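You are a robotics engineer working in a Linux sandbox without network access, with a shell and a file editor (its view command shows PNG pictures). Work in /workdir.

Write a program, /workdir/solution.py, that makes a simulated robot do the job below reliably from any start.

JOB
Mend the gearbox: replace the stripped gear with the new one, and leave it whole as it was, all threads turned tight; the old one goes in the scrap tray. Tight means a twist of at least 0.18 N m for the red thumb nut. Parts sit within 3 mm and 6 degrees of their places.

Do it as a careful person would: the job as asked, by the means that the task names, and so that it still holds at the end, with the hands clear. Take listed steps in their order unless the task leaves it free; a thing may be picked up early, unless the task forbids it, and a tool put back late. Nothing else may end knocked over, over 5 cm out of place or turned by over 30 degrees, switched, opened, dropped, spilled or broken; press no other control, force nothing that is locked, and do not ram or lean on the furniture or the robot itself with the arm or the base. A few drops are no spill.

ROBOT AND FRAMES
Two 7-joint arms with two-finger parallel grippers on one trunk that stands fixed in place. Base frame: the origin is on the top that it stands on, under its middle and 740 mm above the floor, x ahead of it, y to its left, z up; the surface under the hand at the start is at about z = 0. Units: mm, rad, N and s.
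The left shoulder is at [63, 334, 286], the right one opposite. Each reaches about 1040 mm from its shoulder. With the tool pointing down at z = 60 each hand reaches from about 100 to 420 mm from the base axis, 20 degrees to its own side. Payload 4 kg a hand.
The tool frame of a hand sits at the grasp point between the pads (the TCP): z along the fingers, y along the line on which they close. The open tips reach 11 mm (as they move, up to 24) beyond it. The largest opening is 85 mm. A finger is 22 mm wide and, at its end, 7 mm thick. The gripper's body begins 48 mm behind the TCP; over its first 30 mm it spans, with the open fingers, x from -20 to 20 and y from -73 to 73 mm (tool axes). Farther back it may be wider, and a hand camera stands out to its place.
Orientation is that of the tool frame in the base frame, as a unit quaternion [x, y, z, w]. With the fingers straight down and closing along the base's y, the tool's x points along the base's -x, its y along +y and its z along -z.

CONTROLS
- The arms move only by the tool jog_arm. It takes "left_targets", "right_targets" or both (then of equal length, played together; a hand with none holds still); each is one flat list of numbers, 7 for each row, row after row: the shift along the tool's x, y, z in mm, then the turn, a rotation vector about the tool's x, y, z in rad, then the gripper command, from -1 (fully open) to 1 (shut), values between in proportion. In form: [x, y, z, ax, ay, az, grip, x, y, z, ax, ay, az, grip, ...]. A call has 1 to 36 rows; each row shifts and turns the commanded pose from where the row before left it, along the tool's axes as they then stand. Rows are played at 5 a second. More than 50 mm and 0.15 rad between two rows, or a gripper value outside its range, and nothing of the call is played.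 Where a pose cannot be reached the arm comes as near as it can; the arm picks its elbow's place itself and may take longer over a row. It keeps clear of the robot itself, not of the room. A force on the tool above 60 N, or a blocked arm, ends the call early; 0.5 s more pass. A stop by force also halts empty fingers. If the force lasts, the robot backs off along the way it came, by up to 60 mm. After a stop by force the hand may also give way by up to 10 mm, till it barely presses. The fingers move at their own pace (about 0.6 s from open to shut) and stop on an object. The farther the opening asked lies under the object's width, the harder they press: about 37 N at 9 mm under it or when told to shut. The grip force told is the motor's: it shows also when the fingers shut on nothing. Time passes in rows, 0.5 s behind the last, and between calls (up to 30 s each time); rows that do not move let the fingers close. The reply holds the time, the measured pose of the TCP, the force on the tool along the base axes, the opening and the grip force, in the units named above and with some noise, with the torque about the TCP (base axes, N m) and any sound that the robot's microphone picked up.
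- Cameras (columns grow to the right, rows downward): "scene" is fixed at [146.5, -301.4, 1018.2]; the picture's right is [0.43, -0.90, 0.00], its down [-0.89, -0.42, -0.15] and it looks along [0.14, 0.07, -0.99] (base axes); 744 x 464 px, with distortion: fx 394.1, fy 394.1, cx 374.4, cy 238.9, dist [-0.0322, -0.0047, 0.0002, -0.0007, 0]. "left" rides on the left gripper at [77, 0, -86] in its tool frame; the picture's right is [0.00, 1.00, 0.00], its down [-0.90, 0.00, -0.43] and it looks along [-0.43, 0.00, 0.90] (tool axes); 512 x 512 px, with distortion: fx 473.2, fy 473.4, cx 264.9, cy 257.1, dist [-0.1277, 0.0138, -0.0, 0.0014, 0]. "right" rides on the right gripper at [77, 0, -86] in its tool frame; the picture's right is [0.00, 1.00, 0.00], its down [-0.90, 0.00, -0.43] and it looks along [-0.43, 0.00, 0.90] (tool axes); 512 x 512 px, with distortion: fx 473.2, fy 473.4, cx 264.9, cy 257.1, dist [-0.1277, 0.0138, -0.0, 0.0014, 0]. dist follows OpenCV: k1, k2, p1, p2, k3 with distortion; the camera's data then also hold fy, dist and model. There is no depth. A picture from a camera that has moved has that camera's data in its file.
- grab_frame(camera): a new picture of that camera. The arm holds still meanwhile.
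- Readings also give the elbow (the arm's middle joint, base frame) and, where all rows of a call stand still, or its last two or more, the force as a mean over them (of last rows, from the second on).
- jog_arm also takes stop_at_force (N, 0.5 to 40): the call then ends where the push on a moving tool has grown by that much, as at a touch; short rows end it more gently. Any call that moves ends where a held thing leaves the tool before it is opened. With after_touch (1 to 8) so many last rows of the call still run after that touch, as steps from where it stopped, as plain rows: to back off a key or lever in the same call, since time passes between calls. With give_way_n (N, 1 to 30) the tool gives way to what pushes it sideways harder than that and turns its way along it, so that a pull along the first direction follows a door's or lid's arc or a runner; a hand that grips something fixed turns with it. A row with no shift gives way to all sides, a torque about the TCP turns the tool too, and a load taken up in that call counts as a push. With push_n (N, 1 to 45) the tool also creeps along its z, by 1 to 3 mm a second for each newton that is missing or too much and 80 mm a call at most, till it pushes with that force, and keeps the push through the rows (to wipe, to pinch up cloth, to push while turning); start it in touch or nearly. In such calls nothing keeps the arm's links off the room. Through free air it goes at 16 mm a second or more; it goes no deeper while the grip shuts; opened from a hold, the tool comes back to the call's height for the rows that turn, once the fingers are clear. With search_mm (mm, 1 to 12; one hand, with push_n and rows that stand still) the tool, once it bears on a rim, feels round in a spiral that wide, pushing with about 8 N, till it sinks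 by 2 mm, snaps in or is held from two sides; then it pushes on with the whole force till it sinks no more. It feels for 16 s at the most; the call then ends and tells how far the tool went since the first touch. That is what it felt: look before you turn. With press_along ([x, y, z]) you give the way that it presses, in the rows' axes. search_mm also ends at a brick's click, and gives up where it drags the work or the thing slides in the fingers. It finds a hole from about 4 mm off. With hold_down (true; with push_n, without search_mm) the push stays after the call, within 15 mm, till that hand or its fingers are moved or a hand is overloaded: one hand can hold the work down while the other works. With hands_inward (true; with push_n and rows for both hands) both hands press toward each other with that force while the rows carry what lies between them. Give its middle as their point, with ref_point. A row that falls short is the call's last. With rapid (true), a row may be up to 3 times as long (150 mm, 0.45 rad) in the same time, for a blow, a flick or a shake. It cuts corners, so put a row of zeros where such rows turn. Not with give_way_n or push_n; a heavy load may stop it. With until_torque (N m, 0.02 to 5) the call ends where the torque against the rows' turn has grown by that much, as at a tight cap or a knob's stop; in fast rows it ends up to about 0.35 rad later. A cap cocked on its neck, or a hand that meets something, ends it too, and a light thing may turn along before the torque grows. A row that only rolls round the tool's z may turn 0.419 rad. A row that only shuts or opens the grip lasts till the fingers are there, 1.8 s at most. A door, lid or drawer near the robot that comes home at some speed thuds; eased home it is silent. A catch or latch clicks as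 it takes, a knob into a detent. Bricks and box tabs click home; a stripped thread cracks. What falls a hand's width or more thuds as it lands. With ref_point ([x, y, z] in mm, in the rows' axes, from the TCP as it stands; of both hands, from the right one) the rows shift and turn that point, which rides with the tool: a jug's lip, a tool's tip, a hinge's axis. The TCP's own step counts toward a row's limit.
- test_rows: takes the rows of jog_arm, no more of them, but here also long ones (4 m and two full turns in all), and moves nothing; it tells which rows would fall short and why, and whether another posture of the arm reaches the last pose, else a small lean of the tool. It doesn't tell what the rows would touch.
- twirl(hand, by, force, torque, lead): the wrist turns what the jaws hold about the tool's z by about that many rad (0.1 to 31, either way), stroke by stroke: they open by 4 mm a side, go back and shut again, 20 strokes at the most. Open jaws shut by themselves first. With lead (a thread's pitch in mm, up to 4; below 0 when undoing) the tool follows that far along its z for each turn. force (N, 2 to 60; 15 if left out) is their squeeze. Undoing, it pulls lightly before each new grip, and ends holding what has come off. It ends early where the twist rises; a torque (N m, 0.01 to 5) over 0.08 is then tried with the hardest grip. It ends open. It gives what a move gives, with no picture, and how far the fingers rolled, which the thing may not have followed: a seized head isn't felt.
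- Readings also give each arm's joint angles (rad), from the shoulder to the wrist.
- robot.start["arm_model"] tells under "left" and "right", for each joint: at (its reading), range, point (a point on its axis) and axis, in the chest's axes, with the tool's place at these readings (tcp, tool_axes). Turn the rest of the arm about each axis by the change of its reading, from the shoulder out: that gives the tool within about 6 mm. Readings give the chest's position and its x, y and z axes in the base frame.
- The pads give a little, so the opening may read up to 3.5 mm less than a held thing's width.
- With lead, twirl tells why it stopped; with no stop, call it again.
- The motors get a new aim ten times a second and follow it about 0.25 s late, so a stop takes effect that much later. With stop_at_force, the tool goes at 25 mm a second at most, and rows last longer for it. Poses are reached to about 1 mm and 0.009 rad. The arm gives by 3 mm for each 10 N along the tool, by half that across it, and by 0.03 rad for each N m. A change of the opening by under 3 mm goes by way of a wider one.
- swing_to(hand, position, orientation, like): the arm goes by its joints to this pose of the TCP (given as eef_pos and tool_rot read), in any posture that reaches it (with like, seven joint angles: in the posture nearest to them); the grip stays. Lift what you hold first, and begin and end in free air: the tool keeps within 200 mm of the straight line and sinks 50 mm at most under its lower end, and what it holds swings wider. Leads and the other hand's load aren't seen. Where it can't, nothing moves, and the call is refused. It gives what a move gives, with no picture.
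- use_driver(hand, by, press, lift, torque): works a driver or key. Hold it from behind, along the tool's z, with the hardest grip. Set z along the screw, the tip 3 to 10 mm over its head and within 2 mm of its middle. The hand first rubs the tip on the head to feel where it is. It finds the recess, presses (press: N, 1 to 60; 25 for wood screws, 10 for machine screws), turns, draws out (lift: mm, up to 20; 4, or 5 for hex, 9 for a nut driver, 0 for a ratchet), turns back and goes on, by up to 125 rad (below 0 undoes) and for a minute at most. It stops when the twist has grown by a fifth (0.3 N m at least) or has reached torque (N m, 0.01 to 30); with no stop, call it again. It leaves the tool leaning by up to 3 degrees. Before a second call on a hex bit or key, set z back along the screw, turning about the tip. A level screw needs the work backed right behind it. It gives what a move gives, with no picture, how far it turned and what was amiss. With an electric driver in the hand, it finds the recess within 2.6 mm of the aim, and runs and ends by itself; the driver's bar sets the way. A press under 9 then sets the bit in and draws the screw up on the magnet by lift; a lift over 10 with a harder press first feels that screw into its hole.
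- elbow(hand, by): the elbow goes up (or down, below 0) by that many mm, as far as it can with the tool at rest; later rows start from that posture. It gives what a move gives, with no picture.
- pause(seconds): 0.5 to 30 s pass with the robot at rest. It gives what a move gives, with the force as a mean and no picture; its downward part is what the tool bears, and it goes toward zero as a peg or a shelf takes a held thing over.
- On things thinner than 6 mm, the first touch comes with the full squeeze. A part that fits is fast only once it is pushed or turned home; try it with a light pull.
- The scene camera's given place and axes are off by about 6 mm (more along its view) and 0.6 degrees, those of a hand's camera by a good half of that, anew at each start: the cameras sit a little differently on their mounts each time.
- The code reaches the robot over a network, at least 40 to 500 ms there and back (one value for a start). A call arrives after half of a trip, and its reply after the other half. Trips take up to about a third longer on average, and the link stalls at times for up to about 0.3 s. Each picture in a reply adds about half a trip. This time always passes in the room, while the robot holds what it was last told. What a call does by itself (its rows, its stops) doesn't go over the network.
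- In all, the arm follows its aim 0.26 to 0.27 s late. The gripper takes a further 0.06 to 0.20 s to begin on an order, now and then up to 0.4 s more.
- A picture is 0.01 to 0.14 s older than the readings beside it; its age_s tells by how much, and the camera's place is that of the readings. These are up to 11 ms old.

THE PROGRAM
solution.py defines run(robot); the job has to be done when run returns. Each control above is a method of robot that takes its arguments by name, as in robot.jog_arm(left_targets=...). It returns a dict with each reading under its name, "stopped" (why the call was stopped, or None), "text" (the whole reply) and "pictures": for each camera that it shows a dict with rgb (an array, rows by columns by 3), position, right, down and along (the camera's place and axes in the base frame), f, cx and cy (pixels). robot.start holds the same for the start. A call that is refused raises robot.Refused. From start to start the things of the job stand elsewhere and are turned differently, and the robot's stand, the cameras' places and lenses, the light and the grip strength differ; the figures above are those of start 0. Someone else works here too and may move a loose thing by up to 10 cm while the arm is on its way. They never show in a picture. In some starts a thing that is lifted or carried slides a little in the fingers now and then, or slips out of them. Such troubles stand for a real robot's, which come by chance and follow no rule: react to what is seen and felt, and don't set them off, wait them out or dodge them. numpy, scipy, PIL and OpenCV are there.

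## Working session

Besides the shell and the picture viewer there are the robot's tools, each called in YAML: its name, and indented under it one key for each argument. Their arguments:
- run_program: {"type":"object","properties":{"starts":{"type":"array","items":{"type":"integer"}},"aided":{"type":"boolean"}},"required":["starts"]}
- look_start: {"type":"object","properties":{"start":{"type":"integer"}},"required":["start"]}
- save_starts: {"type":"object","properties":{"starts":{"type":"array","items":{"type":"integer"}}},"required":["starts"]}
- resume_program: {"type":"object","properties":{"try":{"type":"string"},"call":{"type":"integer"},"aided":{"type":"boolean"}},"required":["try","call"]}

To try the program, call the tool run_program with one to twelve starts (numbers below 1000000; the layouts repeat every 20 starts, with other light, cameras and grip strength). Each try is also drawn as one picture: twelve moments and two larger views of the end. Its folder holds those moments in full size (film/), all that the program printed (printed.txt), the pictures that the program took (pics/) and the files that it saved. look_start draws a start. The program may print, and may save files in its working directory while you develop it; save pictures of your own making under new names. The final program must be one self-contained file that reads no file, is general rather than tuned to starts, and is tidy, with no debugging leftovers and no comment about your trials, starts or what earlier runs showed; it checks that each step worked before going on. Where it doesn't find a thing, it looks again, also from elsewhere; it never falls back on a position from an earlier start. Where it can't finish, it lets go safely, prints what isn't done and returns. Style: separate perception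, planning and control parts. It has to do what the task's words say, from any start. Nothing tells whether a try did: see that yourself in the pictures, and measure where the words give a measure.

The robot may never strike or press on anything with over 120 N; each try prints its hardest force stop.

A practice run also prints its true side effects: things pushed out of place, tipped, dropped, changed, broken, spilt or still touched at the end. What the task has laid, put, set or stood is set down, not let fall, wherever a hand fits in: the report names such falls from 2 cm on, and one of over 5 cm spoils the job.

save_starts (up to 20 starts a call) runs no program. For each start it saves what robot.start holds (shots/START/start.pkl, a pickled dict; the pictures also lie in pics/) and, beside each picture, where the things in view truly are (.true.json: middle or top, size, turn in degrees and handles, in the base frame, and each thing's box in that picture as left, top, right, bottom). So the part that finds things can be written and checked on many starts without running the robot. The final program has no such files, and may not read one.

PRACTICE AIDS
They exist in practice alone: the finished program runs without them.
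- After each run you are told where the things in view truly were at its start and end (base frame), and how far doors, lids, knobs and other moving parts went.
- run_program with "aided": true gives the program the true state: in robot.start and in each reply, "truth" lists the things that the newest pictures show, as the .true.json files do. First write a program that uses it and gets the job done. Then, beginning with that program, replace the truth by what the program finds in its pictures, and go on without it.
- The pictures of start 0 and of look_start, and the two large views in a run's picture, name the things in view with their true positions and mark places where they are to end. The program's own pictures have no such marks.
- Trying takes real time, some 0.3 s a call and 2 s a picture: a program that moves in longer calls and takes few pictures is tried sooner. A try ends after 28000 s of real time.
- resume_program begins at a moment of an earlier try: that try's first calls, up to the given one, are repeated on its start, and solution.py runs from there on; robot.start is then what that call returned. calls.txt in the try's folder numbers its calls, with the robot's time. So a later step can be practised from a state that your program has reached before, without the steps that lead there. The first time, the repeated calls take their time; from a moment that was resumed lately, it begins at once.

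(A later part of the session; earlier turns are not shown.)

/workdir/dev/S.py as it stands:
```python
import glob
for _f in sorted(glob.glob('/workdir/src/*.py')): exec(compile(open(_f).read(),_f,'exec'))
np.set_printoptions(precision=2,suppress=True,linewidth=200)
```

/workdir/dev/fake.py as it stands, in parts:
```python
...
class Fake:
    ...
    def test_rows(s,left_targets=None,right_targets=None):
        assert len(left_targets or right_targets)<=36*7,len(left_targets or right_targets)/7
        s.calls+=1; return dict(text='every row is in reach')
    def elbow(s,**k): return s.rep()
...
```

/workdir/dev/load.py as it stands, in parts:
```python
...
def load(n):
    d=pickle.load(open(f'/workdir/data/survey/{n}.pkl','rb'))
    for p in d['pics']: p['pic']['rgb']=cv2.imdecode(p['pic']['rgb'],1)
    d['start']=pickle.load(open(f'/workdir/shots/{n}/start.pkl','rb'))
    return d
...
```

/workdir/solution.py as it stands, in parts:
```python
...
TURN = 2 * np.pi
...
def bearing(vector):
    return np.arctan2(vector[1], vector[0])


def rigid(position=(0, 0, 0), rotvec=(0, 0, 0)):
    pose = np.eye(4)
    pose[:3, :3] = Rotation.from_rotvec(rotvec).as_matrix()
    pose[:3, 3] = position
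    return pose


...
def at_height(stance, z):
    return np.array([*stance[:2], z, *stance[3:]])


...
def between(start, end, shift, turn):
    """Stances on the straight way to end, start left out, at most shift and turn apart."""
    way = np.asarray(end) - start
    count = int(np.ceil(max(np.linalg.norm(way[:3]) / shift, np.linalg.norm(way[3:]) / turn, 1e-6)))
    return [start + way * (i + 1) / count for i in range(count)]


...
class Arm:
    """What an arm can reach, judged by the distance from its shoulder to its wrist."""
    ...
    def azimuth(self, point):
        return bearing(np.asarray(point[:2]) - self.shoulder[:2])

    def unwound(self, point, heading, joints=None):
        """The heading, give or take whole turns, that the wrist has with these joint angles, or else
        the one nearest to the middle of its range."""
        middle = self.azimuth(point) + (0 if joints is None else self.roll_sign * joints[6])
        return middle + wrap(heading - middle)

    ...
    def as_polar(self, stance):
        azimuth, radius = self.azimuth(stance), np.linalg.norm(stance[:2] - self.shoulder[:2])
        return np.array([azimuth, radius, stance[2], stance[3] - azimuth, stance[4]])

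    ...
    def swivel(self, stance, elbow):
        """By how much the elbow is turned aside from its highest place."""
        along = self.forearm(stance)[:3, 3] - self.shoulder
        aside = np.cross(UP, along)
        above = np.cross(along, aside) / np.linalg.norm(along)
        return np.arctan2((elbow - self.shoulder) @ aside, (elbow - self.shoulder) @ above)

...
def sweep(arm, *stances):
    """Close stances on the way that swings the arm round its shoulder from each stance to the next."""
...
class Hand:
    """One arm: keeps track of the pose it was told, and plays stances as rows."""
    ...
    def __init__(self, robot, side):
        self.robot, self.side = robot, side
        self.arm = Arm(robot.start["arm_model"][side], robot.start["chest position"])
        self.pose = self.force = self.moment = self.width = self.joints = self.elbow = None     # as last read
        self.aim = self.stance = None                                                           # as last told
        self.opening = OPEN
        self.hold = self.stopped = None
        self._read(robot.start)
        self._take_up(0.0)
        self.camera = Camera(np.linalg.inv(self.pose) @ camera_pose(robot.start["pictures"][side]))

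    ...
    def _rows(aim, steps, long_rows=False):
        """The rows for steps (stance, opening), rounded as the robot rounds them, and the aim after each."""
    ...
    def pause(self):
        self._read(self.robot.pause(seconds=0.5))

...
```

```bash
cd /workdir; sed -n 1,400p src/40_job.py
```

```text
class Mover:
    """Takes the hands about the bench. The first hand is the one that works on the gearbox."""

    def __init__(self, robot):
        self.hands = [Hand(robot, side) for side in ("left", "right")]
        self.bench = Bench([hand.arm for hand in self.hands])

    def ways(self, hand, options, spheres):
        """Options with a route to each. It is worth going round about to keep a load low, or for the best option."""
        other = self.other(hand)
        router = Router(self.bench, hand.arm, spheres, other.arm.links(other.stance, other.elbow))
        rounds = [(LOW, 6, True)] * (hand.hold is not None) + list(product([HIGH], (1, 30), (False, True)))
        for (ceiling, count, roundabout), some in zip(rounds, tee(options, len(rounds))):
            for option in islice(some, count):
                for route in islice(router.routes(hand.stance, option.hover, ceiling, roundabout), 2):
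                    yield option, route

    def try_to_go(self, hand, options, opening=OPEN):
        """Takes the hand over the first of the options that the robot confirms. Gives that one, or None."""
        opening = None if hand.hold else opening
        hand.lift_elbow()
        for option, (up, across) in self.ways(hand, options, hand.spheres(opening)):
            if hand.can_follow(up + across[1:] + [option.stance]):
                if hand.travel(up, across, opening):
                    return option
                stopped = hand.stopped
                hand.lift_elbow()
                if stopped:
                    raise Retry(f"the {hand.side} arm was stopped on its way: {stopped}")
                break
        return None

    def go(self, hand, options, opening=OPEN):
        option = self.try_to_go(hand, options, opening)
        if option is None:
            self.make_way(hand, self.bench.box[:3, 3])
            self.rest(hand, self.bench.box[:3, 3])
            raise Retry(f"the {hand.side} hand found no way")
        return option

    def other(self, hand):
        return self.hands[hand is self.hands[0]]

    def rest(self, hand, *busy):
        """Takes a hand high up, out of the way of the other as that works at the busy points."""
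        other = self.other(hand)
        stances = resting_stances(self.bench, hand.arm, hand.stance, other.arm, [other.stance[:3], *busy])
        if len(stances) and np.linalg.norm(stances[0][:3] - hand.stance[:3]) > 50:
            with suppress(Retry) if hand.hold is None else nullcontext():
                self.try_to_go(hand, (Option(stance, 0) for stance in stances))

    def make_way(self, hand, *points):
        self.rest(self.other(hand), *points)


# ======================================================================================================
# The job
# ======================================================================================================

class Scout:
    """Takes the cameras round to find things."""

    ROLLS = (-2.2, -1.1, 0.0, 1.1, 2.2)

    def __init__(self, robot, mover):
        self.robot, self.mover = robot, mover
        self.hands, self.bench = mover.hands, mover.bench
        self.scene_camera = Camera()
        self.surveying = True

    def noted(self, view):
        """Maps a view of the survey. Later ones are left out: from ever more sides they'd cut under what leans."""
        if self.surveying:
            self.bench.map.carve(view)
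        return view

    def scene(self):
        return self.noted(View(self.robot.grab_frame(camera="scene")["pictures"]["scene"], self.scene_camera))

    def panorama(self, hand):
        """Rolls the hand round, high over the table, and looks every way."""
        azimuth, radius, _, roll, _ = hand.arm.as_polar(hand.stance)
        radius, views = np.clip(radius, 330, 420), []
        for turned in np.copysign(1, roll) * np.linspace(2.5, -2.5, 6):
            hand.move(hand.arm.polar(azimuth, radius, HIGH, turned))
            views.append(self.noted(hand.look()))
        hand.move(hand.arm.polar(azimuth, radius, HIGH))
        hand.lift_elbow()
        return views

    def views_of(self, hand, target, distance, rolls):
        """Looks at a point from as many of the rolls as the arm can reach."""
        for roll in rolls:
            for stance in viewpoints(self.bench, hand.arm, target, distance, [roll]):
                self.mover.make_way(hand, target)
                if self.mover.try_to_go(hand, [Option(stance, 0)]):
                    yield self.noted(hand.look())

    def close_views(self, point):
        """Views of a point from several sides, from as close as the hands can come."""
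        views = []
        for distance, hand in product((170, 300), self.hands):
            views += self.views_of(hand, point, distance, self.ROLLS if len(views) < 3 else ())
        return views

    def roam(self, *points):
        """Views from high up: round the points first, then of all the table that a camera can see."""
        for point in points:
            yield from islice((view for hand in self.hands for view in self.views_of(hand, point, 330, (0, -2, 2))), 3)
        for hand in self.hands:
            for point in lookouts(self.bench, hand.arm):
                yield from islice(self.views_of(hand, point, 380, (0, 2.3, -2.3)), 1)
            yield self.scene()

    def look_for(self, what, finder, views, *points):
        """What the finder makes of the views, with more views taken till it finds something."""
        more = self.roam(*points)
        while (found := finder(views)) is None:
            views.append(next(more, None))
            if views[-1] is None:
                raise Stuck(f"the {what} was not found")
        return found

    def survey(self):
        bench, hands = self.bench, self.hands
        views = [self.scene()] + self.panorama(hands[0]) + self.panorama(hands[1])
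        bench.set_box(self.look_for("gearbox", find_gearbox, views))
        tops = carried(bench.box, NUT_TOPS)
        hands.sort(key=lambda hand: np.abs(np.linalg.norm(tops[:, :2] - hand.arm.shoulder[:2], axis=1) - 500).max())
        self.mover.make_way(hands[0], tops[2])
        views.append(self.scene())
        box = self.measure_gearbox(hands[0], views)
        if box is None:
            raise Retry("the gearbox could not be measured")
        bench.set_box(box)
        self.measure_gearbox(hands[1], views)
        bench.set_tray(self.look_for("scrap tray", find_tray, views))
        self.find_new_gear(views)
        self.surveying = False

    def measure_gearbox(self, hand, views):
        """Looks at the nuts from many sides, which tells how the camera sits and where the gearbox is."""
        box, first = self.bench.box, hand is self.hands[0]
        close = list(self.views_of(hand, carried(box, (0, 0, 80)), 270, self.ROLLS))
        for turn, top in enumerate(carried(box, NUT_TOPS) if first else ()):
            close += self.views_of(hand, top, 160, (1.9, 0.6, -0.6, -1.9)[::(-1) ** turn])
        views += close
        own = [view for view in views if view.camera is hand.camera]
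        box = calibrate(hand.camera, close if first else own, box, box_is_exact=not first)
        for view in own:
            self.noted(view)
        return box

    def clues(self, part, views):
        """The points at which the views may show the part, each once; those amid other things come last."""
        solids, given, doubtful = self.bench.solids(part), [], []

        def fresh(points):
            for point in points:
                if all(np.linalg.norm(point - other) > 20 for other in given):
                    given.append(point)
                    yield point

        def support(point):
            return np.sum(np.linalg.norm(np.array(doubtful) - point, axis=1) < 25)

        for view in views:
            seen = sightings(view, part.kind, solids)
            doubtful += [point for point, _ in seen]
            yield from fresh(point for point, bare in seen if bare > 0.55 or part.kind.colour in VIVID)
        yield from islice(fresh(sorted(doubtful, key=support, reverse=True)), 4)

    def find_new_gear(self, views):
        gear = self.bench.part(NEW_GEAR)
        sharpest = sorted(views, key=lambda view: (not view.camera.calibrated, view.eye[2]))
        for point in self.clues(gear, chain(sharpest, self.roam())):
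            pose = locate(self.close_views(point), NEW_GEAR, point, self.bench.solids(gear))
            if pose is not None and stands_on_table(pose):
                gear.pose, gear.place = pose, "table"
                self.bench.map.leave_out(Solid(pose, 0, NEW_GEAR.radius), 20)
                return
        raise Stuck("the new gear was not found")

    def guesses(self, part):
        """Poses at which a lost part seems to be: on its shaft or in the tray if it was near, else wherever it
        shows. Last comes its seat, where the fingers can tell what the camera can't."""
        kind, solids, last = part.kind, self.bench.solids(part), part.pose[:3, 3] * (1, 1, 0)
        if np.linalg.norm(last[:2] - part.seat[:2, 3]) < 120:
            yield find_on_axis(self.close_views(kind.middle(part.seat)), part, solids)
        if kind is OLD_GEAR and np.linalg.norm(last - self.bench.tray[:3, 3]) < 200:
            yield find_in_tray(self.close_views(self.bench.tray[:3, 3]), self.bench.tray)
        for point in self.clues(part, self.roam(last, self.bench.box[:3, 3])):
            yield locate(self.close_views(point), kind, point, solids, missed=bool(part.misses))
        yield part.seat

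    def find(self, part):
        for pose in self.guesses(part):
            if (pose is not None and self.bench.is_vacant(part.kind.middle(pose), part)
                    and all(np.linalg.norm(pose[:3, 3] - point) > 8 for point in part.not_at)):
                part.faint = np.linalg.norm((pose - part.pose)[:3, 3]) < 3
                part.pose, part.place = pose, "table" if stands_on_table(pose) else "astray"
                if part.kind is OLD_GEAR and self.bench.in_tray(part):
                    part.place = "tray"
                return
        part.not_at.clear()
        part.setbacks += 2
        raise Retry(f"the {part.name} was not found")

    def sight(self, hand, part, reach):
        """Measures a standing part anew; one that should be on the table or in the tray must show."""
        pose = recognise(hand.look(), part.kind, part.pose, reach, self.bench.solids(part))
        if pose is not None:
            part.pose = pose
        elif part.place in ("table", "tray") and not part.faint:
            part.place = "lost"
            raise Retry(f"the {part.name} is not where it was")

    def find_tray_again(self):
        self.bench.set_tray(self.look_for("scrap tray", find_tray, [], self.bench.tray[:3, 3]))


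class Handler:
    """Picks parts up, sets them down and puts them in."""

    def __init__(self, mover, scout):
        self.mover, self.scout, self.bench = mover, scout, mover.bench

    def pick_up(self, hand, part, leans):
        """Grasps a standing part, with a look from high over it and one from close by, and lifts it."""
        kind = part.kind
        options = grips(self.bench, hand.arm, part, part.pose, leans)
        try:
            option = self.mover.go(hand, options, kind.grip_width + JAW_PLAY)
        except Retry:
            part.cramped = not part.cramped
            raise
        for reach in (14, 4) if part.place == "table" else (3,):
            self.scout.sight(hand, part, reach)
            option = nearest(grips(self.bench, hand.arm, part, part.pose, [option.stance[4]]), option)
            hand.move(at_height(option.stance, hand.stance[2]), raised(option.stance, kind.height + 15))
        on_table = part.place == "table"
        self.close_on(hand, part, option, kind.height - kind.grip_height + 6)
        seen = self.see_hold(hand) if on_table else None
        if seen is not None:
            hand.hold.pose, hand.hold.seen = seen, True
        self.lift(hand, option.hover)

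    @staticmethod
    def close_on(hand, part, option, above):
        """Comes down round the part and shuts the fingers. A fallen part may turn between them as they do."""
        width = option.width or part.kind.grip_width
        least = THINNEST if option.width else 0.9 * width - 1.5
        hand.align(raised(option.stance, above))
        opening, arrived = hand.opening, hand.feel_to(option.stance, 5)
        if arrived:
            hand.set_opening(0)
        if not arrived or not least < hand.width < width + 2.5:
            part.misses.append(option.stance)
            if part.place == "astray":
                part.not_at += [part.pose[:3, 3]] * (arrived or len(part.misses) % 2 == 0)
            part.place = "seat" if part.place == "seat" else "lost"
            hand.set_opening(opening)
            hand.move(option.hover)
            raise Retry(f"the fingers did not get hold of the {part.name}")
        hand.hold = Hold(part, np.linalg.inv(hand.pose) @ part.pose, width, option.stance[4])
        hand.hold.pose[1, 3] = 0
        part.place, part.faint, part.cramped, part.not_at, part.misses = "hand", False, False, [], []

    @staticmethod
    def lift(hand, stance):
        if not hand.feel_to(stance, 14):
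            raise Retry(f"the {hand.hold.part.name} did not come up: {hand.stopped}")

    @staticmethod
    def see_hold(hand):
        """The load's pose in the tool frame as the camera shows it, or None."""
        view, kind = hand.look(), hand.hold.part.kind
        pose = measure(view, kind, hand.load_pose, 4, least=0.45 if kind is COVER else 0.62)
        return None if pose is None else np.linalg.inv(hand.pose) @ pose

    def check_hold(self, hand):
        """Makes sure that the load has not slid in the fingers."""
        hold, seen = hand.hold, self.see_hold(hand)
        slid = seen is None
        if seen is not None:
            change, hold.pose = np.linalg.inv(hold.pose) @ seen, seen
            slid = np.linalg.norm(change[:3, 3]) > 1.2 or (hold.part.kind is COVER and abs(yaw_of(change)) > 0.035)
        if slid and hold.seen and hold.part.setbacks < 3:
            raise Retry(f"the {hold.part.name} slid in the fingers")

    @staticmethod
    def let_go(hand, place, rise_to):
        hold, pose = hand.hold, hand.hold.part.kind.right_way_up(hand.load_pose)
        part, hand.hold = hold.part, None
        floors = {"table": 0, "tray": TRAY_FLOOR, "seat": part.seat[2, 3]}
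        if place in floors and tilt_of(pose) < STANDING:
            part.pose, part.place = upright(*pose[:2, 3], floors[place], yaw_of(pose)), place
        else:
            part.pose, part.place = pose, "lost"
        hand.set_opening(hold.width + JAW_PLAY)
        hand.move(raised(hand.stance, 10), at_height(hand.stance, max(rise_to, hand.stance[2] + 10)))

    def set_down(self, hand, option, place):
        """Lowers the load from over its spot till it touches, lets go, and sees that it stands there."""
        part = hand.hold.part
        hand.move(raised(option.stance, 45 if place == "tray" else 35))
        if hand.feel_to(raised(option.stance, 5), 4):
            hand.feel_to(raised(option.stance, -7), 2.5, step=0.7)
        if hand.stance[2] > option.stance[2] + 11 and not hand.hold.balked:
            hand.hold.balked = True
            if place == "table":
                self.bench.strays.append(Solid(upright(*hand.load_pose[:2, 3]), TRAVEL_FLOOR, part.kind.radius))
            hand.move(option.hover)
            raise Retry(f"something is in the way of the {part.name}")
        self.let_go(hand, place, option.hover[2])
        if part.place != "lost":
            self.scout.sight(hand, part, 8)

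    def park(self, hand, lean, arms=(), accept=None):
        """Sets the load down on free table that is handy for this and any further arms."""
        options = parkings(self.bench, [hand.arm, *arms], hand.hold, lean, accept)
        self.set_down(hand, self.mover.go(hand, options), "table")

    def go_to_tray(self, hand):
        self.mover.make_way(hand, self.bench.tray[:3, 3])
        return self.mover.go(hand, (option for spot in tray_spots(self.bench.tray) for option in
                                    settings(self.bench, hand.arm, hand.hold, hand.hold.lean, spot)[:4]))

    def scrap(self, hand):
        """Lays the load in the tray; before and after, it sees that the tray is still there."""
        part, option = hand.hold.part, self.go_to_tray(hand)
        if not shows_tray(hand.look(), self.bench.tray):
            self.scout.find_tray_again()
            option = self.go_to_tray(hand)
        self.set_down(hand, option, "tray")
        if not shows_tray(hand.look(), self.bench.tray):
            self.scout.find_tray_again()
            if not self.bench.in_tray(part):
                part.place = "lost"

    def put_aside(self, hand):
        """Frees a hand after a step went wrong: parks what it still holds, if that comes away."""
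        lowest = carried(hand.load_pose, hand.hold.part.kind.rims(12))[:, 2].min()
        clear = raised(hand.stance, max(STUD_TOP + 14 - lowest, 1))
        if hand.holding and (hand.feel_to(clear, 20) or not hand.stopped):
            self.park(hand, hand.hold.lean)
        else:
            self.let_go(hand, "lost", clear[2] + 20)

    def turn_over(self, part):
        """Turns a fallen part towards upright, by picking it up with one lean and setting it down with another."""
        for play, least in ((JAW_PLAY, 1.0), (5.0, -3.0)):
            ways = [(hand, side_grips(self.bench, hand.arm, part, play, least)) for hand in self.mover.hands]
            for hand, options in sorted((way for way in ways if way[1]), key=lambda way: way[1][0].cost):
                self.mover.make_way(hand, part.pose[:3, 3])
                option = self.mover.try_to_go(hand, options, max(option.width for option in options) + play)
                if option is not None:
                    hand.set_opening(option.width + play)
                    self.close_on(hand, part, option, part.kind.reach + 18)
                    self.lift(hand, option.hover)
                    return self.park(hand, option.turn_to)
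        part.not_at.append(part.pose[:3, 3])
        part.place = "lost"
        raise Retry(f"no hand can take hold of the fallen {part.name}")

    @staticmethod
    def coax(hand, attempt):
        """Works a load that has caught, under a light push. A cover on top of its studs gets ever wider circles."""
        part, pose = hand.hold.part, hand.load_pose
        if part.kind is not COVER and attempt == 1:
            hand.press([hand.stance] * 2, 8, search_mm=4)
        elif part.kind is COVER and pose[2, 3] > STUD_TOP - 4:
            middle = upright(*part.seat[:2, 3], pose[2, 3], yaw_of(pose))
            hand.press(jiggle(hand.arm, hand.hold, middle, 1.0 + 0.5 * attempt), 4)
        else:
            hand.press(jiggle(hand.arm, hand.hold, upright(*pose[:3, 3], yaw_of(pose)), 0.9), 4)

    def insert(self, hand):
        """Lines the load up with its shaft or studs, lowers it onto its seat, and coaxes it where it catches."""
        hold, part = hand.hold, hand.hold.part
        option = self.mover.go(hand, placings(self.bench, hand.arm, hold))
        self.check_hold(hand)
        option = nearest(placings(self.bench, hand.arm, hold), option)
        hand.align(raised(option.hover, -11))
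        for attempt in range(4):
            hand.feel_to(at_height(hand.stance, option.stance[2] - 3), 6, step=1.5)
            hand.settle()
            pose = hand.load_pose
            aside, short = np.linalg.norm(pose[:2, 3] - part.seat[:2, 3]), pose[2, 3] - part.seat[2, 3]
            if aside > 6 or short < 1.5 or attempt == 3:
                break
            self.coax(hand, attempt)
        if aside > 6 or short >= 1.5:
            raise Retry(f"the {part.name} stopped {short:.1f} mm short of its seat")
        self.let_go(hand, "seat", option.hover[2])
        self.scout.sight(hand, part, 3)
```

```bash
cd /workdir; sed -n 515,650p src/40_job.py; ls runs/036_start134/pics | tail -12; ls dev
```

```text
        self.handler.let_go(hand, "seat", option.hover[2])


class Job:
    """The order of the work, and what to do next for a part after whatever has happened to it."""

    MOST_SETBACKS = 12

    def __init__(self, robot):
        self.mover = Mover(robot)
        self.hands, self.bench = self.mover.hands, self.mover.bench
        self.scout = Scout(robot, self.mover)
        self.handler = Handler(self.mover, self.scout)
        self.threader = Threader(self.handler)
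        self.steps_left = None

    def takers(self, part):
        """The leans with which each hand can take a standing part; steep ones if it stands in a cramped place."""
        def taking(hands, leans):
            return {hand: leans_for(self.bench, hand.arm, part, part.pose, leans) for hand in hands}

        if part.on_axis:
            return taking(self.hands[:1], LEANS)
        ways = (taking(self.hands, leans) for leans in (LEANS, STEEP_LEANS)[::-1 if part.cramped else 1])
        return next((way for way in ways if any(way.values())), {})

    def transfer(self, part, goal):
        """Moves a standing part to its goal; or to the table, for a new grip, if no one grip serves both ends."""
        bench, main = self.bench, self.hands[0]
        if part.kind is NUT and part.on_axis:
            self.mover.make_way(main, part.pose[:3, 3])
            self.threader.unscrew(main, part)
            return self.handler.park(main, main.hold.lean)
        takers = self.takers(part)
        givers = {hand: leans_at_goal(bench, hand.arm, part, goal) for hand in self.hands[:1 if goal == "seat" else 2]}
        direct = {hand: takers[hand] & givers[hand] for hand in takers if hand in givers}
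        hand, leans = next((way for way in chain(direct.items(), takers.items()) if way[1]), (None, None))
        giver = next((giver for giver in givers if givers[giver]), None)
        if hand is None and not part.on_axis and part.kind is not COVER:
            return self.handler.turn_over(part)
        if hand is None or giver is None:
            part.not_at.append(part.pose[:3, 3])
            part.place = "seat" if part.place == "seat" else "lost"
            raise Retry(f"no hand can bring the {part.name} to the {goal}")
        self.mover.make_way(hand, part.pose[:3, 3], bench.box[:3, 3] if hand is main else part.pose[:3, 3])
        self.handler.pick_up(hand, part, sorted(leans))
        if goal == "table":
            self.handler.park(hand, hand.hold.lean, [] if hand is main else [main.arm])
        elif not direct.get(hand):
            handy_for = [other.arm for other in self.hands if other is giver or hand.hold.lean in STEEP_LEANS]
            self.handler.park(hand, hand.hold.lean, handy_for,
                              lambda spot: leans_for(bench, giver.arm, part, spot) & givers[giver])
        elif goal == "tray":
            self.handler.scrap(hand)
        elif part.kind is NUT:
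            self.threader.screw_on(hand)
        else:
            self.handler.insert(hand)

    def advance(self, part, goal):
        if part.place == "hand":
            self.handler.put_aside(next(hand for hand in self.hands if hand.hold))
        elif part.place == "lost":
            self.scout.find(part)
        elif tilt_of(part.pose) > STANDING:
            self.handler.turn_over(part)
        else:
            self.transfer(part, "table" if part.place == "astray" else goal)

    def bring(self, part, goal):
        part.setbacks = 0
        for _ in range(4 * self.MOST_SETBACKS):
            try:
                self.advance(part, goal)
            except Retry as trouble:
                print(f"Trying again: {trouble}.")
                part.setbacks += 1
            if part.place == goal:
                return
            if part.setbacks > self.MOST_SETBACKS:
                break
        raise Stuck(f"the {part.name} could not be brought to the {goal}")

    def survey(self):
        for _ in range(3):
            try:
                return self.scout.survey()
            except Retry as trouble:
                print(f"Trying again: {trouble}.")
        raise Stuck("the bench could not be surveyed")

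    def mend(self):
        self.survey()
        part = self.bench.part
        nuts = [nut for nut in self.bench.parts if nut.kind is NUT]
        off = nuts + [part(kind) for kind in (COVER, LONG_SLEEVE, SHORT_SLEEVE, ORANGE_GEAR, GREEN_GEAR)]
        on = [part(kind) for kind in (NEW_GEAR, GREEN_GEAR, ORANGE_GEAR, LONG_SLEEVE, SHORT_SLEEVE, COVER)] + nuts
        self.steps_left = [*product(off, ["table"]), (part(OLD_GEAR), "tray"), *product(on, ["seat"])]
        while self.steps_left:
            self.bring(*self.steps_left[0])
            self.steps_left.pop(0)

    def withdraw(self):
        """Sets down whatever a hand still holds, and takes both hands up and away."""
        for hand in self.hands:
            for _ in range(3):
                with suppress(Retry):
                    if hand.hold:
                        self.handler.put_aside(hand)
            with suppress(Retry):
                if hand.hold:
                    hand.feel_to(at_height(hand.stance, 0), 3, step=2.0)
                    self.handler.let_go(hand, "lost", hand.stance[2] + 80)
                self.mover.rest(hand)

    def report(self):
        if self.steps_left is None:
            print("Not done: the gearbox was left untouched.")
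        elif self.steps_left:
            print("Not done: " + ", ".join(f"{part.name} to the {goal}" for part, goal in self.steps_left) + ".")
        else:
            print("Done: the new gear is in, the nuts are tight, and the stripped gear is in the scrap tray.")


def run(robot):
    job = Job(robot)
    try:
        job.mend()
    except Exception as trouble:
        print(f"Giving up: {trouble!r}.")
    job.withdraw()
    job.report()
604_right.json
604_right.png
608_right.json
608_right.png
617_right.json
617_right.png
622_right.json
622_right.png
631_right.json
631_right.png
633_right.json
633_right.png
S.py
a.png
a1.py
a2.py
all0.png
all1.png
b.png
b1.py
b2.py
b3.py
build.py
c1.py
cal.pkl
colours.py
d1.py
d2.py
d3.py
db.py
drop_exp.py
e1.py
e1d.py
e1s.py
e2.py
e3.py
e4.py
ed.py
f1.txt
f2.txt
fake.py
fal.py
g1.py
g2.py
h1.py
inject.py
inject2.py
inject3.py
ins_exp.py
keep.sh
lg.py
lib0.py
lib1.py
load.py
logging_wrap.py
m1.py
mk.sh
n1.py
oracle.py
p1.py
p2.py
p3.py
p4.py
p5.py
pk.py
plain.py
q1.py
q2.py
q3.py
q4.py
q5.py
q6.py
r1.py
r10.py
r2.py
r3.py
r4.py
r5.py
r6.py
r7.py
r8.py
r9.py
reach_exp.py
room_exp.py
s1.py
sheet.py
show.py
stuck_exp.py
survey_exp.py
swivel_exp.py
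t1.py
t2.py
t3.py
t4.py
t5.py
u1.py
u2.py
u3.py
u4.py
u5.py
u6.py
u7.py
u8.py
v1.py
v2.py
v3.py
v4.py
v5.py
watch.py
```

```bash
cd /workdir; cat dev/stuck_exp.py; ls runs/035_start113; tail -60 runs/035_start113/solution.py; ls runs/036_start134/pics | tr '\n' ' '
```

```text
np.set_printoptions(precision=2,suppress=True,linewidth=200)
def run(robot):
    s=robot.start; print(list(s)); print(s['text'][:900])
    rep=s
    def pose(): return rigid(rep['right_eef_pos'],Rotation.from_quat(rep['right_tool_rot']).as_rotvec())
    def test():
        P=pose(); print('at',P[:3,3],'heading',bearing(P[:2,1])+TURN/4,'elbow',rep['right_elbow'],rep['right_joint angles'])
        for d in ((0,0,0),(0,0,30),(40,0,0),(0,-40,0),(100,-300,30)):
            rows=[0,0,0,0,0,0,1]+[*(np.array(d)@P[:3,:3]).round(1).tolist(),0,0,0,1]
            print('  ',d,robot.test_rows(right_targets=rows)['text'].split('\n')[0][:190])
    test()
    for by in (300,300,-20):
        try: rep=robot.elbow(hand='right',by=by); print('elbow',by,rep['text'].split('\n')[0][:100],[l for l in rep['text'].split('\n') if not l.startswith(('left_','right_','chest','t:'))])
        except robot.Refused as e: print('refused',e)
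        test()
calls.txt
film
film.png
printed.txt
solution.py
                print(f"Trying again: {trouble}.")
        raise Stuck("the bench could not be surveyed")

    def mend(self):
        self.survey()
        part = self.bench.part
        nuts = [nut for nut in self.bench.parts if nut.kind is NUT]
        off = nuts + [part(kind) for kind in (COVER, LONG_SLEEVE, SHORT_SLEEVE, ORANGE_GEAR, GREEN_GEAR)]
        on = [part(kind) for kind in (NEW_GEAR, GREEN_GEAR, ORANGE_GEAR, LONG_SLEEVE, SHORT_SLEEVE, COVER)] + nuts
        self.steps_left = [*product(off, ["table"]), (part(OLD_GEAR), "tray"), *product(on, ["seat"])]
        while self.steps_left:
            self.bring(*self.steps_left[0])
            self.steps_left.pop(0)

    def withdraw(self):
        """Sets down whatever a hand still holds, and takes both hands up and away."""
        for hand in self.hands:
            for _ in range(3):
                with suppress(Retry):
                    if hand.hold:
                        self.handler.put_aside(hand)
            with suppress(Retry):
                if hand.hold:
                    hand.feel_to(at_height(hand.stance, 0), 3, step=2.0)
                    self.handler.let_go(hand, "lost", hand.stance[2] + 80)
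                self.mover.rest(hand)

    def report(self):
        if self.steps_left is None:
            print("Not done: the gearbox was left untouched.")
        elif self.steps_left:
            print("Not done: " + ", ".join(f"{part.name} to the {goal}" for part, goal in self.steps_left) + ".")
        else:
            print("Done: the new gear is in, the nuts are tight, and the stripped gear is in the scrap tray.")


def run(robot):
    job = Job(robot)
    try:
        job.mend()
    except Exception as trouble:
        print(f"Giving up: {trouble!r}.")
    job.withdraw()
    job.report()

np.set_printoptions(precision=2,suppress=True,linewidth=200)
def run(robot):
    s=robot.start; print(list(s)); print(s['text'][:900])
    rep=s
    def pose(): return rigid(rep['right_eef_pos'],Rotation.from_quat(rep['right_tool_rot']).as_rotvec())
    def test():
        P=pose(); print('at',P[:3,3],'heading',bearing(P[:2,1])+TURN/4,'elbow',rep['right_elbow'],rep['right_joint angles'])
        for d in ((0,0,0),(0,0,30),(40,0,0),(0,-40,0),(100,-300,30)):
            rows=[0,0,0,0,0,0,1]+[*(np.array(d)@P[:3,:3]).round(1).tolist(),0,0,0,1]
            print('  ',d,robot.test_rows(right_targets=rows)['text'].split('\n')[0][:190])
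    test()
    for by in (300,300,-20):
        try: rep=robot.elbow(hand='right',by=by); print('elbow',by,rep['text'].split('\n')[0][:100],[l for l in rep['text'].split('\n') if not l.startswith(('left_','right_','chest','t:'))])
        except robot.Refused as e: print('refused',e)
        test()
000_left.json 000_left.png 000_right.json 000_right.png 000_scene.json 000_scene.png 001_scene.json 001_scene.png 005_left.json 005_left.png 009_left.json 009_left.png 012_left.json 012_left.png 016_left.json 016_left.png 020_left.json 020_left.png 024_left.json 024_left.png 029_right.json 029_right.png 032_right.json 032_right.png 036_right.json 036_right.png 040_right.json 040_right.png 044_right.json 044_right.png 048_right.json 048_right.png 054_scene.json 054_scene.png 059_left.json 059_left.png 066_left.json 066_left.png 071_left.json 071_left.png 076_left.json 076_left.png 083_left.json 083_left.png 090_left.json 090_left.png 095_left.json 095_left.png 099_left.json 099_left.png 107_left.json 107_left.png 112_left.json 112_left.png 117_left.json 117_left.png 122_left.json 122_left.png 129_left.json 129_left.png 136_left.json 136_left.png 146_right.json 146_right.png 153_right.json 153_right.png 157_right.json 157_right.png 162_right.json 162_right.png 166_right.json 166_right.png 176_left.json 176_left.png 182_left.json 182_left.png 187_left.json 187_left.png 191_left.json 191_left.png 198_left.json 198_left.png 254_left.json 254_left.png 311_left.json 311_left.png 386_left.json 386_left.png 395_left.json 395_left.png 420_left.json 420_left.png 425_left.json 425_left.png 448_left.json 448_left.png 452_left.json 452_left.png 468_left.json 468_left.png 473_left.json 473_left.png 495_left.json 495_left.png 499_left.json 499_left.png 523_left.json 523_left.png 528_left.json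 528_left.png 545_left.json 545_left.png 556_right.json 556_right.png 559_right.json 559_right.png 571_left.json 571_left.png 576_left.json 576_left.png 582_left.json 582_left.png 586_left.json 586_left.png 590_left.json 590_left.png 594_left.json 594_left.png 604_right.json 604_right.png 608_right.json 608_right.png 617_right.json 617_right.png 622_right.json 622_right.png 631_right.json 631_right.png 633_right.json 633_right.png 
```

save_starts:
  starts: [134]

```text
shots/134: start.pkl, pics/000_scene.true.json, pics/000_right.true.json, pics/000_left.true.json
```

```bash
cd /workdir; python3 - <<'E'
import pickle,numpy as np
s=pickle.load(open('shots/134/start.pkl','rb'))
m=s['arm_model']['left']; print(m['range'], m['at'], s['chest position'])
def plain(o):
    if isinstance(o,dict): return {k:plain(v) for k,v in o.items()}
    return np.asarray(o).tolist()
exp='''
np.set_printoptions(precision=2,suppress=True,linewidth=200)
MODEL=%r
CHEST=%r
def run(robot):
    arm=Arm(MODEL,np.array(CHEST)); print('shoulder',arm.shoulder, arm.roll_sign)
    rep=robot.pause(seconds=0.5); print(rep['text'][:1100])
    def pose(): return rigid(rep['left_eef_pos'],Rotation.from_quat(rep['left_tool_rot']).as_rotvec())
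    def stance():
        P=pose(); return np.array([*P[:3,3],arm.unwound(P[:2,3],bearing(P[:2,1])+TURN/4,rep['left_joint angles']),np.arctan2(P[2,0],-P[2,2])])
    def ask(path):
        st=stance()
        steps=[(s,85) for a,b in zip([st]+path,path) for s in between(a,b,1000,0.9)]
        rows,_=Hand._rows(pose(),steps,long_rows=True)
        try: return robot.test_rows(left_targets=rows)['text'][:420].replace('\\n',' | ')
        except robot.Refused as e: return 'refused %%s'%%e
    def test():
        st=stance(); print('at',st,'polar',arm.as_polar(st),'elbow',rep['left_elbow'],'swivel',arm.swivel(st,np.array(rep['left_elbow'])),rep['left_joint angles'])
        for d in ((0,0,0),(0,0,-30),(0,0,-200),(-40,0,0),(0,-40,0),(0,40,0)):
            print('  ',d,ask([st+np.array([*d,0,0])]))
        az=arm.azimuth((203,-101))
        for roll in (-1.5,0,1.5):
            goal=np.array([203,-101,25,az+roll,0.])
            top=at_height(goal,max(st[2],90))
            way=sweep(arm,st,top)
            print('  roll',roll,ask(way[::2]+[top,at_height(goal,90),goal]))
    test()
    for by in (300,-40):
        try: rep=robot.elbow(hand='left',by=by); print('elbow',by,[l for l in rep['text'].split('\\n') if not l.startswith(('left_','right_','chest','t:'))])
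        except robot.Refused as e: print('refused',e)
        test()
''' % (plain(m),plain(s['chest position']))
open('dev/stuck134.py','w').write(exp)
E
cat src/*.py dev/stuck134.py > solution.py; python3 -c "import ast;ast.parse(open('solution.py').read())"
```

```text
[[-3.05433, 3.05433], [-2.19911, 2.19911], [-3.05433, 3.05433], [0.03491, 2.53073], [-3.05433, 3.05433], [-2.04204, 2.04204], [-3.05433, 3.05433]] [0.94038, 0.47141, 0.06458, 1.00374, -0.0295, 1.66714, 2.25584] [0.0, 0.0, 285.8]
```

resume_program:
  try: "036_start134"
  call: 665

```text
start 134: the program ran to its end; ended at 1034 s after 30 calls; force stops 0; side effects: none; picture: runs/038_start134/film.png
truly, at the start (base frame, mm): new gear middle [203.0, -101.0, 10.0], turned -35.0 degrees; green gear middle [215.0, -308.0, 42.0], turned -90.0 degrees; orange output gear middle [215.0, -346.0, 64.0], turned -90.0 degrees; long sleeve middle [215.0, -271.0, 54.0], turned -90.0 degrees; clear gearbox cover middle [215.0, -302.0, 82.0], turned -90.0 degrees; red thumb nut middle [183.0, -210.0, 81.0], turned -90.0 degrees; red thumb nut middle [247.0, -210.0, 81.0], turned -90.0 degrees; red thumb nut middle [215.0, -394.0, 81.0], turned -90.0 degrees; stripped gear middle [217.0, -271.0, 31.0], turned -90.0 degrees; scrap tray top [230.0, -580.0, 4.0], turned -90.0 degrees; leaflet middle [586.0, -336.0, 133.0], turned -93.0 degrees; scrap tray middle [230.0, -580.0, 18.0], turned -90.0 degrees
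truly, at the end (base frame, mm): new gear middle [203.0, -101.0, 10.0], turned -35.0 degrees; green gear middle [415.0, -184.0, 10.0], turned -156.0 degrees; orange output gear middle [488.0, 103.0, 21.0], turned -50.0 degrees; long sleeve middle [272.0, -136.0, 13.0], turned -66.0 degrees; short sleeve middle [345.0, -208.0, 7.0], turned -28.0 degrees; clear gearbox cover middle [407.0, -8.0, 15.0], turned 140.0 degrees; red thumb nut middle [344.0, -134.0, 9.0], turned 18.0 degrees; red thumb nut middle [296.0, -62.0, 9.0], turned 13.0 degrees; red thumb nut middle [225.0, 8.0, 9.0], turned 72.0 degrees; stripped gear middle [234.0, -579.0, 14.0], turned 140.0 degrees; scrap tray top [230.0, -580.0, 4.0], turned -90.0 degrees
(0, 0, 0) every row is in reach
   (0, 0, -30) every row is in reach
   (0, 0, -200) left hand would fall short: row 1 (row 1: joint 1 at its end (1 is at the shoulder); short by 125.0 mm and 0.0 rad; another posture of the arm reaches the last pose)
   (-40, 0, 0) every row is in reach
   (0, -40, 0) left hand would fall short: row 1 (row 1: joint 1 at its end (1 is at the shoulder); short by 39.0 mm and 0.0 rad; another posture of the arm reaches the last pose)
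   (0, 40, 0) every row is in reach
  roll -1.5 left hand would fall short: row 1, 2, 3, 4, 5, 6, 7, 8, 9, 10, 11, 12, 13 (row 1: joint 1 at its end (1 is at the shoulder); short by 8.0 mm and 0.087 rad; another posture of the arm reaches the last pose)
  roll 0 left hand would fall short: row 1, 2, 3, 4, 5, 6, 7 (row 1: joint 1 at its end (1 is at the shoulder); short by 20.0 mm and 0.087 rad; another posture of the arm reaches the last pose)
  roll 1.5 left hand would fall short: row 1, 2, 3, 4, 5, 6, 7, 8 (row 1: joint 1 at its end (1 is at the shoulder); short by 10.0 mm and 0.035 rad; another posture of the arm reaches the last pose)
elbow -40 ['left hand out of reach, approached as far as the arm can: row 1']
at [256.1   76.4  341.    -0.58  -0.31] polar [ -0.91 320.57 341.     0.33  -0.31] elbow [304.0, 338.5, 626.5] swivel 0.8716779744387889 [3.058, -0.637, 1.585, 1.543, 0.396, 1.777, -0.908]
   (0, 0, 0) every row is in reach
   (0, 0, -30) every row is in reach
   (0, 0, -200) left hand would fall short: row 1 (row 1: joint 1 at its end (1 is at the shoulder); short by 138.0 mm and 0.0 rad; another posture of the arm reaches the last pose)
   (-40, 0, 0) every row is in reach
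   (0, -40, 0) left hand would fall short: row 1 (row 1: joint 1 at its end (1 is at the shoulder); short by 39.0 mm and 0.0 rad; another posture of the arm reaches the last pose)
   (0, 40, 0) every row is in reach
  roll -1.5 left hand would fall short: row 1, 2, 3, 4, 5, 6, 7, 8, 9, 10, 11, 12, 13 (row 1: joint 1 at its end (1 is at the shoulder); short by 8.0 mm and 0.105 rad; another posture of the arm reaches the last pose)
  roll 0 left hand would fall short: row 1, 2, 3, 4, 5, 6, 7 (row 1: joint 1 at its end (1 is at the shoulder); short by 20.0 mm and 0.087 rad; another posture of the arm reaches the last pose)
  roll 1.5 left hand would fall short: row 1, 2, 3, 4, 5, 6, 7, 8 (row 1: joint 1 at its end (1 is at the shoulder); short by 10.0 mm and 0.035 rad; another posture of the arm reaches the last pose)
```

```bash
cd /workdir; cp data/solution_v7.py solution.py; head -32 runs/038_start134/printed.txt | cut -c1-260; grep -n "class TableMap" -A75 src/12_survey.py | head -110; python3 - <<'E'
import pickle,numpy as np
for n in (134,0,13):
  s=pickle.load(open(f'shots/{n}/start.pkl','rb'))
  for side in('left','right'):
    m=s['arm_model'][side]; a=np.array(m['axis'])
    az=np.arctan2(a[1,1],a[1,0])-np.pi/2
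    print(n,side,a[0],round(az,3),m['at'][0])
E
```

```text
shoulder [ 60.  330.  285.8] -1.0
t: 1030.5
left_eef_pos: [256.1, 76.4, 341.1]
left_tool_rot: [0.947, -0.282, -0.147, -0.043]
left_ft_force: [-0.6, -0.1, 0.8]
left_mean force: [-0.01, -0.21, 0.35]
left_moment: [0.03, -0.03, 0.03]
left_gripper_width: 40.2
left_finger_force: 0.0
left_joint angles: [3.058, -0.609, 1.623, 1.543, 0.374, 1.763, -0.873]
left_elbow: [293.9, 340.5, 633.5]
right_eef_pos: [-126.1, -748.7, 341.6]
right_tool_rot: [-0.543, 0.84, 0.002, -0.003]
right_ft_force: [-0.6, -0.7, 0.2]
right_mean force: [-0.03, 0.08, -0.21]
right_moment: [0.01, 0.0, -0.02]
right_gripper_width: 85.3
right_finger_force: 0.1
right_joint angles: [-1.466, 0.412, 0.822, 1.337, -0.293, 1.515, 0.265]
right_elbow: [73.2, -501.5, 667.3]
chest position: [0.0, 0.0, 285.8]
chest axes: [[1.0, 0.0, 0.0], [0.0, 1.0, 0.0], [0.0, 0.0, 1.0]]
at [256.1   76.4  341.1   -0.58  -0.31] polar [ -0.91 320.57 341.1    0.33  -0.31] elbow [293.9, 340.5, 633.5] swivel 0.8225987102575483 [3.058, -0.609, 1.623, 1.543, 0.374, 1.763, -0.873]
   (0, 0, 0) every row is in reach
   (0, 0, -30) every row is in reach
   (0, 0, -200) left hand would fall short: row 1 (row 1: joint 1 at its end (1 is at the shoulder); short by 125.0 mm and 0.0 rad; another posture of the arm reaches the last pose)
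   (-40, 0, 0) every row is in reach
   (0, -40, 0) left hand would fall short: row 1 (row 1: joint 1 at its end (1 is at the shoulder); short by 39.0 mm and 0.0 rad; another posture of the arm reaches the last pose)
   (0, 40, 0) every row is in reach
  roll -1.5 left hand would fall short: row 1, 2, 3, 4, 5, 6, 7, 8, 9, 10, 11, 12, 13 (row 1: joint 1 at its end (1 is at the shoulder); short by 8.0 mm and 0.087 rad; another posture of the arm reaches the last pose)
  roll 0 left hand would fall short: row 1, 2, 3, 4, 5, 6, 7 (row 1: joint 1 at its end (1 is at the shoulder); short by 20.0 mm and 0.087 rad; another posture of the arm reaches the last pose)
  roll 1.5 left hand would fall short: row 1, 2, 3, 4, 5, 6, 7, 8 (row 1: joint 1 at its end (1 is at the shoulder); short by 10.0 mm and 0.035 rad; another posture of the arm reaches the last pose)
82:class TableMap:
83-    """How high things may stand: whatever a picture shows bare table behind is empty, and so is all above it."""
84-
85-    CELL, TOP = 8.0, 288.0
86-    CORNER, SHAPE = np.array([-280.0, -1120.0]), (145, 280)
87-
88-    def __init__(self):
89-        self.cells = self.CORNER + self.CELL * np.moveaxis(np.indices(self.SHAPE), 0, -1)
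90-        self.height = np.full(self.SHAPE, self.TOP)
91-        self._known = {}
92-
93-    def carve(self, view):
94-        doubt = cv2.getStructuringElement(cv2.MORPH_ELLIPSE, (5, 5) if view.camera.calibrated else (13, 13))
95-        bare = cv2.erode(view.mask("table").astype(np.uint8), doubt)
96-        for z in np.arange(0, self.TOP, 2 * self.CELL):
97-            open_question = self.height > z
98-            cells = self.cells[open_question]
99-            empty = view.at(bare, np.column_stack([cells, np.full(len(cells), z)]))
100-            if empty.any():
101-                self.height[open_question] = np.where(empty, z, self.height[open_question])
102-                self._known = {}
103-
104-    def leave_out(self, solid, margin):
105-        """Forgets a thing that is modelled by itself."""
106-        self.height[solid.flat_distance(self.cells) < margin] = 0
107-        self._known = {}
108-
109-    def _cells_to(self, height):
110-        """For each cell, how many cells away the nearest thing is that may be higher than this."""
111-        if height not in self._known:
112-            lower = np.pad(self.height <= height, 1)
113-            self._known[height] = distance_transform_edt(lower)[1:-1, 1:-1].astype(np.float32)
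114-        return self._known[height]
115-
116-    def _sample(self, grid, points):
117-        index = (points - np.append(self.CORNER, 0)[:points.shape[-1]]) / self.CELL
118-        return map_coordinates(grid, np.moveaxis(index, -1, 0), order=1, mode="nearest")
119-
120-    def room_around(self, points, height):
121-        """How far points of the table are from the nearest thing that may be higher than this."""
122-        return (self._sample(self._cells_to(height), points[..., :2]) - 0.5) * self.CELL
123-
124-    def to_wall(self, points):
125-        """How far points are from the table's edges ahead of the robot, where a wall may stand."""
126-        if "wall" not in self._known:
127-            bare = cv2.morphologyEx((self.height == 0).astype(np.uint8), cv2.MORPH_OPEN, np.ones((7, 7), np.uint8))
128-            _, labels, stats, _ = cv2.connectedComponentsWithStats(bare, connectivity=4)
129-            table = self.cells[labels == 1 + np.argmax(stats[1:, cv2.CC_STAT_AREA])]
130-            ways = direction(np.radians(cv2.minAreaRect(table.astype(np.float32))[2]) + np.arange(4) * TURN / 4)
131-            ways = ways[ways[:, 0] > 0.5].T
132-            self._known["wall"] = ((table @ ways).max(axis=0) - self.cells @ ways).min(axis=-1)
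133-        return self._sample(self._known["wall"], points[..., :2])
134-
135-    def distance(self, points):
136-        """How far points of the room are from the nearest thing."""
137-        if "space" not in self._known:
138-            layers = np.arange(self.TOP / self.CELL + 15, dtype=np.float32)
139-            space = np.full((*self.SHAPE, len(layers)), np.inf, np.float32)
140-            for top in np.unique(self.height[self.height > 0]):
141-                over = np.maximum(layers + 1 - int(top / self.CELL), 0)
142-                np.minimum(space, np.hypot(self._cells_to(top - 1)[..., None], over), out=space)
143-            self._known["space"] = space
144-        return (self._sample(self._known["space"], points) - 0.5) * self.CELL
134 left [ 0.  0. -1.] -0.94 0.94038
134 right [0. 0. 1.] 0.387 0.38694
0 left [ 0.  0. -1.] -0.68 0.6805
0 right [0. 0. 1.] -0.098 -0.09774
13 left [ 0.  0. -1.] 0.067 -0.0672
13 right [0. 0. 1.] 0.819 0.81873
```

```bash
cd /workdir; cat dev/ed.py; sed -n 1,200p dev/fake.py | cut -c1-200
```

```text
def edit(p,*pairs):
    p='/workdir/'+p; s=open(p).read()
    for a,b in pairs:
        assert s.count(a)==1,(s.count(a),a)
        s=s.replace(a,b)
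    open(p,'w').write(s)
import S; from S import *; from load import load,ALL,sheet
import sys,time,pickle,traceback,os
class Fake:
    class Refused(Exception): pass
    def __init__(s,start):
        s.start=start; s.t=0; s.pose={k:rigid(start[k+'_eef_pos'],Rotation.from_quat(start[k+'_tool_rot']).as_rotvec()) for k in ('left','right')}
        s.w={'left':85.,'right':85.}; s.job=None; s.trail=[]; s.turn=0; s.last=None; s.mz=0; s.calls=0; s.on={}
    def rep(s,stopped=None,fz=0):
        r=dict(stopped=stopped,text='',t=s.t); s.calls+=1
        for h in s.job.hands:
            k=h.side; P=s.pose[k]; st=np.array([*P[:3,3],bearing(P[:2,1])+TURN/4,np.arctan2(P[2,0],-P[2,2])]); fa=h.arm.forearm(st); wr=fa[:3,3]; al=wr-h.arm.shoulder
            up=np.cross(al,np.cross(UP,al)); roll=wrap(st[3]-h.arm.azimuth(st))
            r.update({k+'_eef_pos':P[:3,3].copy(),k+'_tool_rot':Rotation.from_matrix(P[:3,:3]).as_quat(),k+'_moment':[0,0,s.mz],k+'_ft_force':[0,0,0],k+'_gripper_width':s.w[k],k+'_joint angles':[0]*6+
        return r
    def pause(s,seconds): s.t+=.8; return s.rep()
    def jog_arm(s,left_targets=None,right_targets=None,stop_at_force=None,until_torque=None,**k):
        side='left' if left_targets else 'right'; rows=np.reshape(left_targets or right_targets,(-1,7)); h=[h for h in s.job.hands if h.side==side][0]
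        assert len(rows)<=36; s.t+=.8; load=h.hold and h.hold.part
        for r in rows:
            if np.linalg.norm(r[:3])>50 or (np.linalg.norm(r[3:6])>.15 and (np.abs(r[[0,1,3,4]]).max()>0 or abs(r[5])>.419)): print('REFUSED',r); raise s.Refused(str(r))
        for r in rows:
            P0=s.pose[side]; P=P0@rigid(r[:3],r[3:6]); s.t+=max(.2,np.linalg.norm(r[:3])/25 if stop_at_force else 0)
            w=(1-r[6])/2*85; near=min((p for p in s.job.bench.parts if p.pose is not None),key=lambda p:np.linalg.norm(carried(p.pose,(0,0,p.kind.grip_height))-carried(P,(0,0,24))),default=Part(NUT,No
            s.w[side]=max(w,h.hold.width if h.hold else near.kind.grip_width if near.pose is None or tilt_of(near.pose)<STANDING else getattr(s,'want',None) or 2*near.kind.radius)
            if load:
                L=P@h.hold.pose; onseat=np.linalg.norm(L[:2,3]-load.seat[:2,3])<2; T=s.job.bench.tray; low=carried(L,load.kind.rims(12))[:,2].min()
                if stop_at_force and P[2,3]<P0[2,3]:
                    floor=(79 if load.kind is NUT else load.seat[2,3]) if onseat else 4 if np.linalg.norm(L[:2,3]-T[:2,3])<40 else 0
                    if low<floor:
                        P[2,3]+=floor-low; s.pose[side]=P
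                        if onseat: s.on[load]=35
                        return s.rep("row's line")
                if load.kind is NUT and r[6]==1 and onseat and low<81:
                    s.on[load]=s.on.get(load,0)-r[5]; s.mz=np.clip(-s.on[load]*.7,0,.33); s.on[load]=max(s.on[load],-.5)
                    if until_torque and s.mz>.12: s.pose[side]=P; return s.rep('torque')
                    if stop_at_force and P[2,3]>P0[2,3] and s.on[load]<34.6: return s.rep("row's line")
            s.pose[side]=P; s.trail.append(P[:3,3].copy())
        return s.rep()
    def test_rows(s,left_targets=None,right_targets=None):
        assert len(left_targets or right_targets)<=36*7,len(left_targets or right_targets)/7
        s.calls+=1; return dict(text='every row is in reach')
    def elbow(s,**k): return s.rep()
def make(n):
    d=load(n); F=Fake(d['start']); J=F.job=Job(F); B=J.bench; H={h.side:h for h in J.hands}; C=J.scout
    cams={'scene':C.scene_camera,**{k:h.camera for k,h in H.items()}}
    vs=[View(p['pic'],cams[p['cam']],p['tool'],p['width']) for p in d['pics']]; vs[12:12]=[View(d['start']['pictures']['scene'],cams['scene'])]
    sc=iter(vs[12:14]); C.scene=lambda:C.noted(next(sc))
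    def pano(h):
        r=vs[:6] if h.side=='left' else vs[6:12]
        for v in r: B.map.carve(v)
        az,rad=h.arm.as_polar(h.stance)[:2]; h.move(h.arm.polar(az,np.clip(rad,330,420),HIGH)); return r
    C.panorama=pano; cnt={'left':0,'right':0}
    for h in J.hands:
        def look(h=h):
            cnt[h.side]+=1; own=[v for v in vs[14:] if v.camera is h.camera] or [v for v in vs if v.camera is h.camera]; return own[cnt[h.side]%len(own)]
        h.look=look
    g=d['truth']['new gear']
    def fng(views):
        gear=B.part(NEW_GEAR); c=list(C.clues(gear,views)); pass
        gear.pose,gear.place=upright(*g['centre'][:2],0,np.radians(g['yaw'])),'table'; C.close_views(gear.pose[:3,3]); B.map.leave_out(Solid(gear.pose,0,28),20)
    C.find_new_gear=fng; C.sight=lambda *a:None; J.handler.see_hold=lambda h:h.hold.pose; S.shows_tray=lambda *a:True
    return F,J,d
def dry(n):
    F,J,d=make(n); B=J.bench; A=J.handler
    marks=[]; lg=A.let_go; co=A.close_on; log=[]
    def let_go(h,place,z): p=h.hold.part; log.append('^%d>%s/%.2f'%(max(q[2] for q in F.trail[F.mark:]),place[:2],h.stance[4])); lg(h,place,z); marks.append(p.kind.solids(p.pose))
    def close_on(h,p,o,*a): F.want=o.width; co(h,p,o,*a); F.mark=len(F.trail); log.append('|%s %s'%(p.kind.name[:3],h.side[0]))
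    A.let_go,A.close_on=let_go,close_on; t0=time.time()
    try: J.mend(); J.withdraw()
    except Exception: print(traceback.format_exc()[-600:])
    print(n,J.hands[0].side,'sim %.0f calls %d cpu %.0f'%(F.t,F.calls,time.time()-t0),' '.join(log).replace('/0.00',''),flush=True)
    k=5; im=cv2.resize(cv2.applyColorMap((B.map.height/288*255).astype(np.uint8),cv2.COLORMAP_BONE),None,fx=k,fy=k,interpolation=0)
    X=np.moveaxis(np.indices(im.shape[:2]),0,-1)/k*8+B.map.CORNER-4
    for sol in B.solids()+sum(marks,[]): im[np.abs(sol.flat_distance(X))<1.5]=(255,200,0)
    im[np.abs(B.map.to_wall(X))<2]=(255,0,0)
    tr=((np.array(F.trail)[:,1::-1]-B.map.CORNER[::-1]+4)/8*k).astype(np.int32)
    for a,b in zip(tr,tr[1:]):
        if np.linalg.norm(a-b)<40: cv2.line(im,tuple(a.tolist()),tuple(b.tolist()),(0,200,0),1)
    return im[::-1,::-1][50:,100:-100]
if __name__=='__main__':
    ims=[dry(int(n)) for n in sys.argv[2:]]; sheet(ims,2,0.7,sys.argv[1])
```

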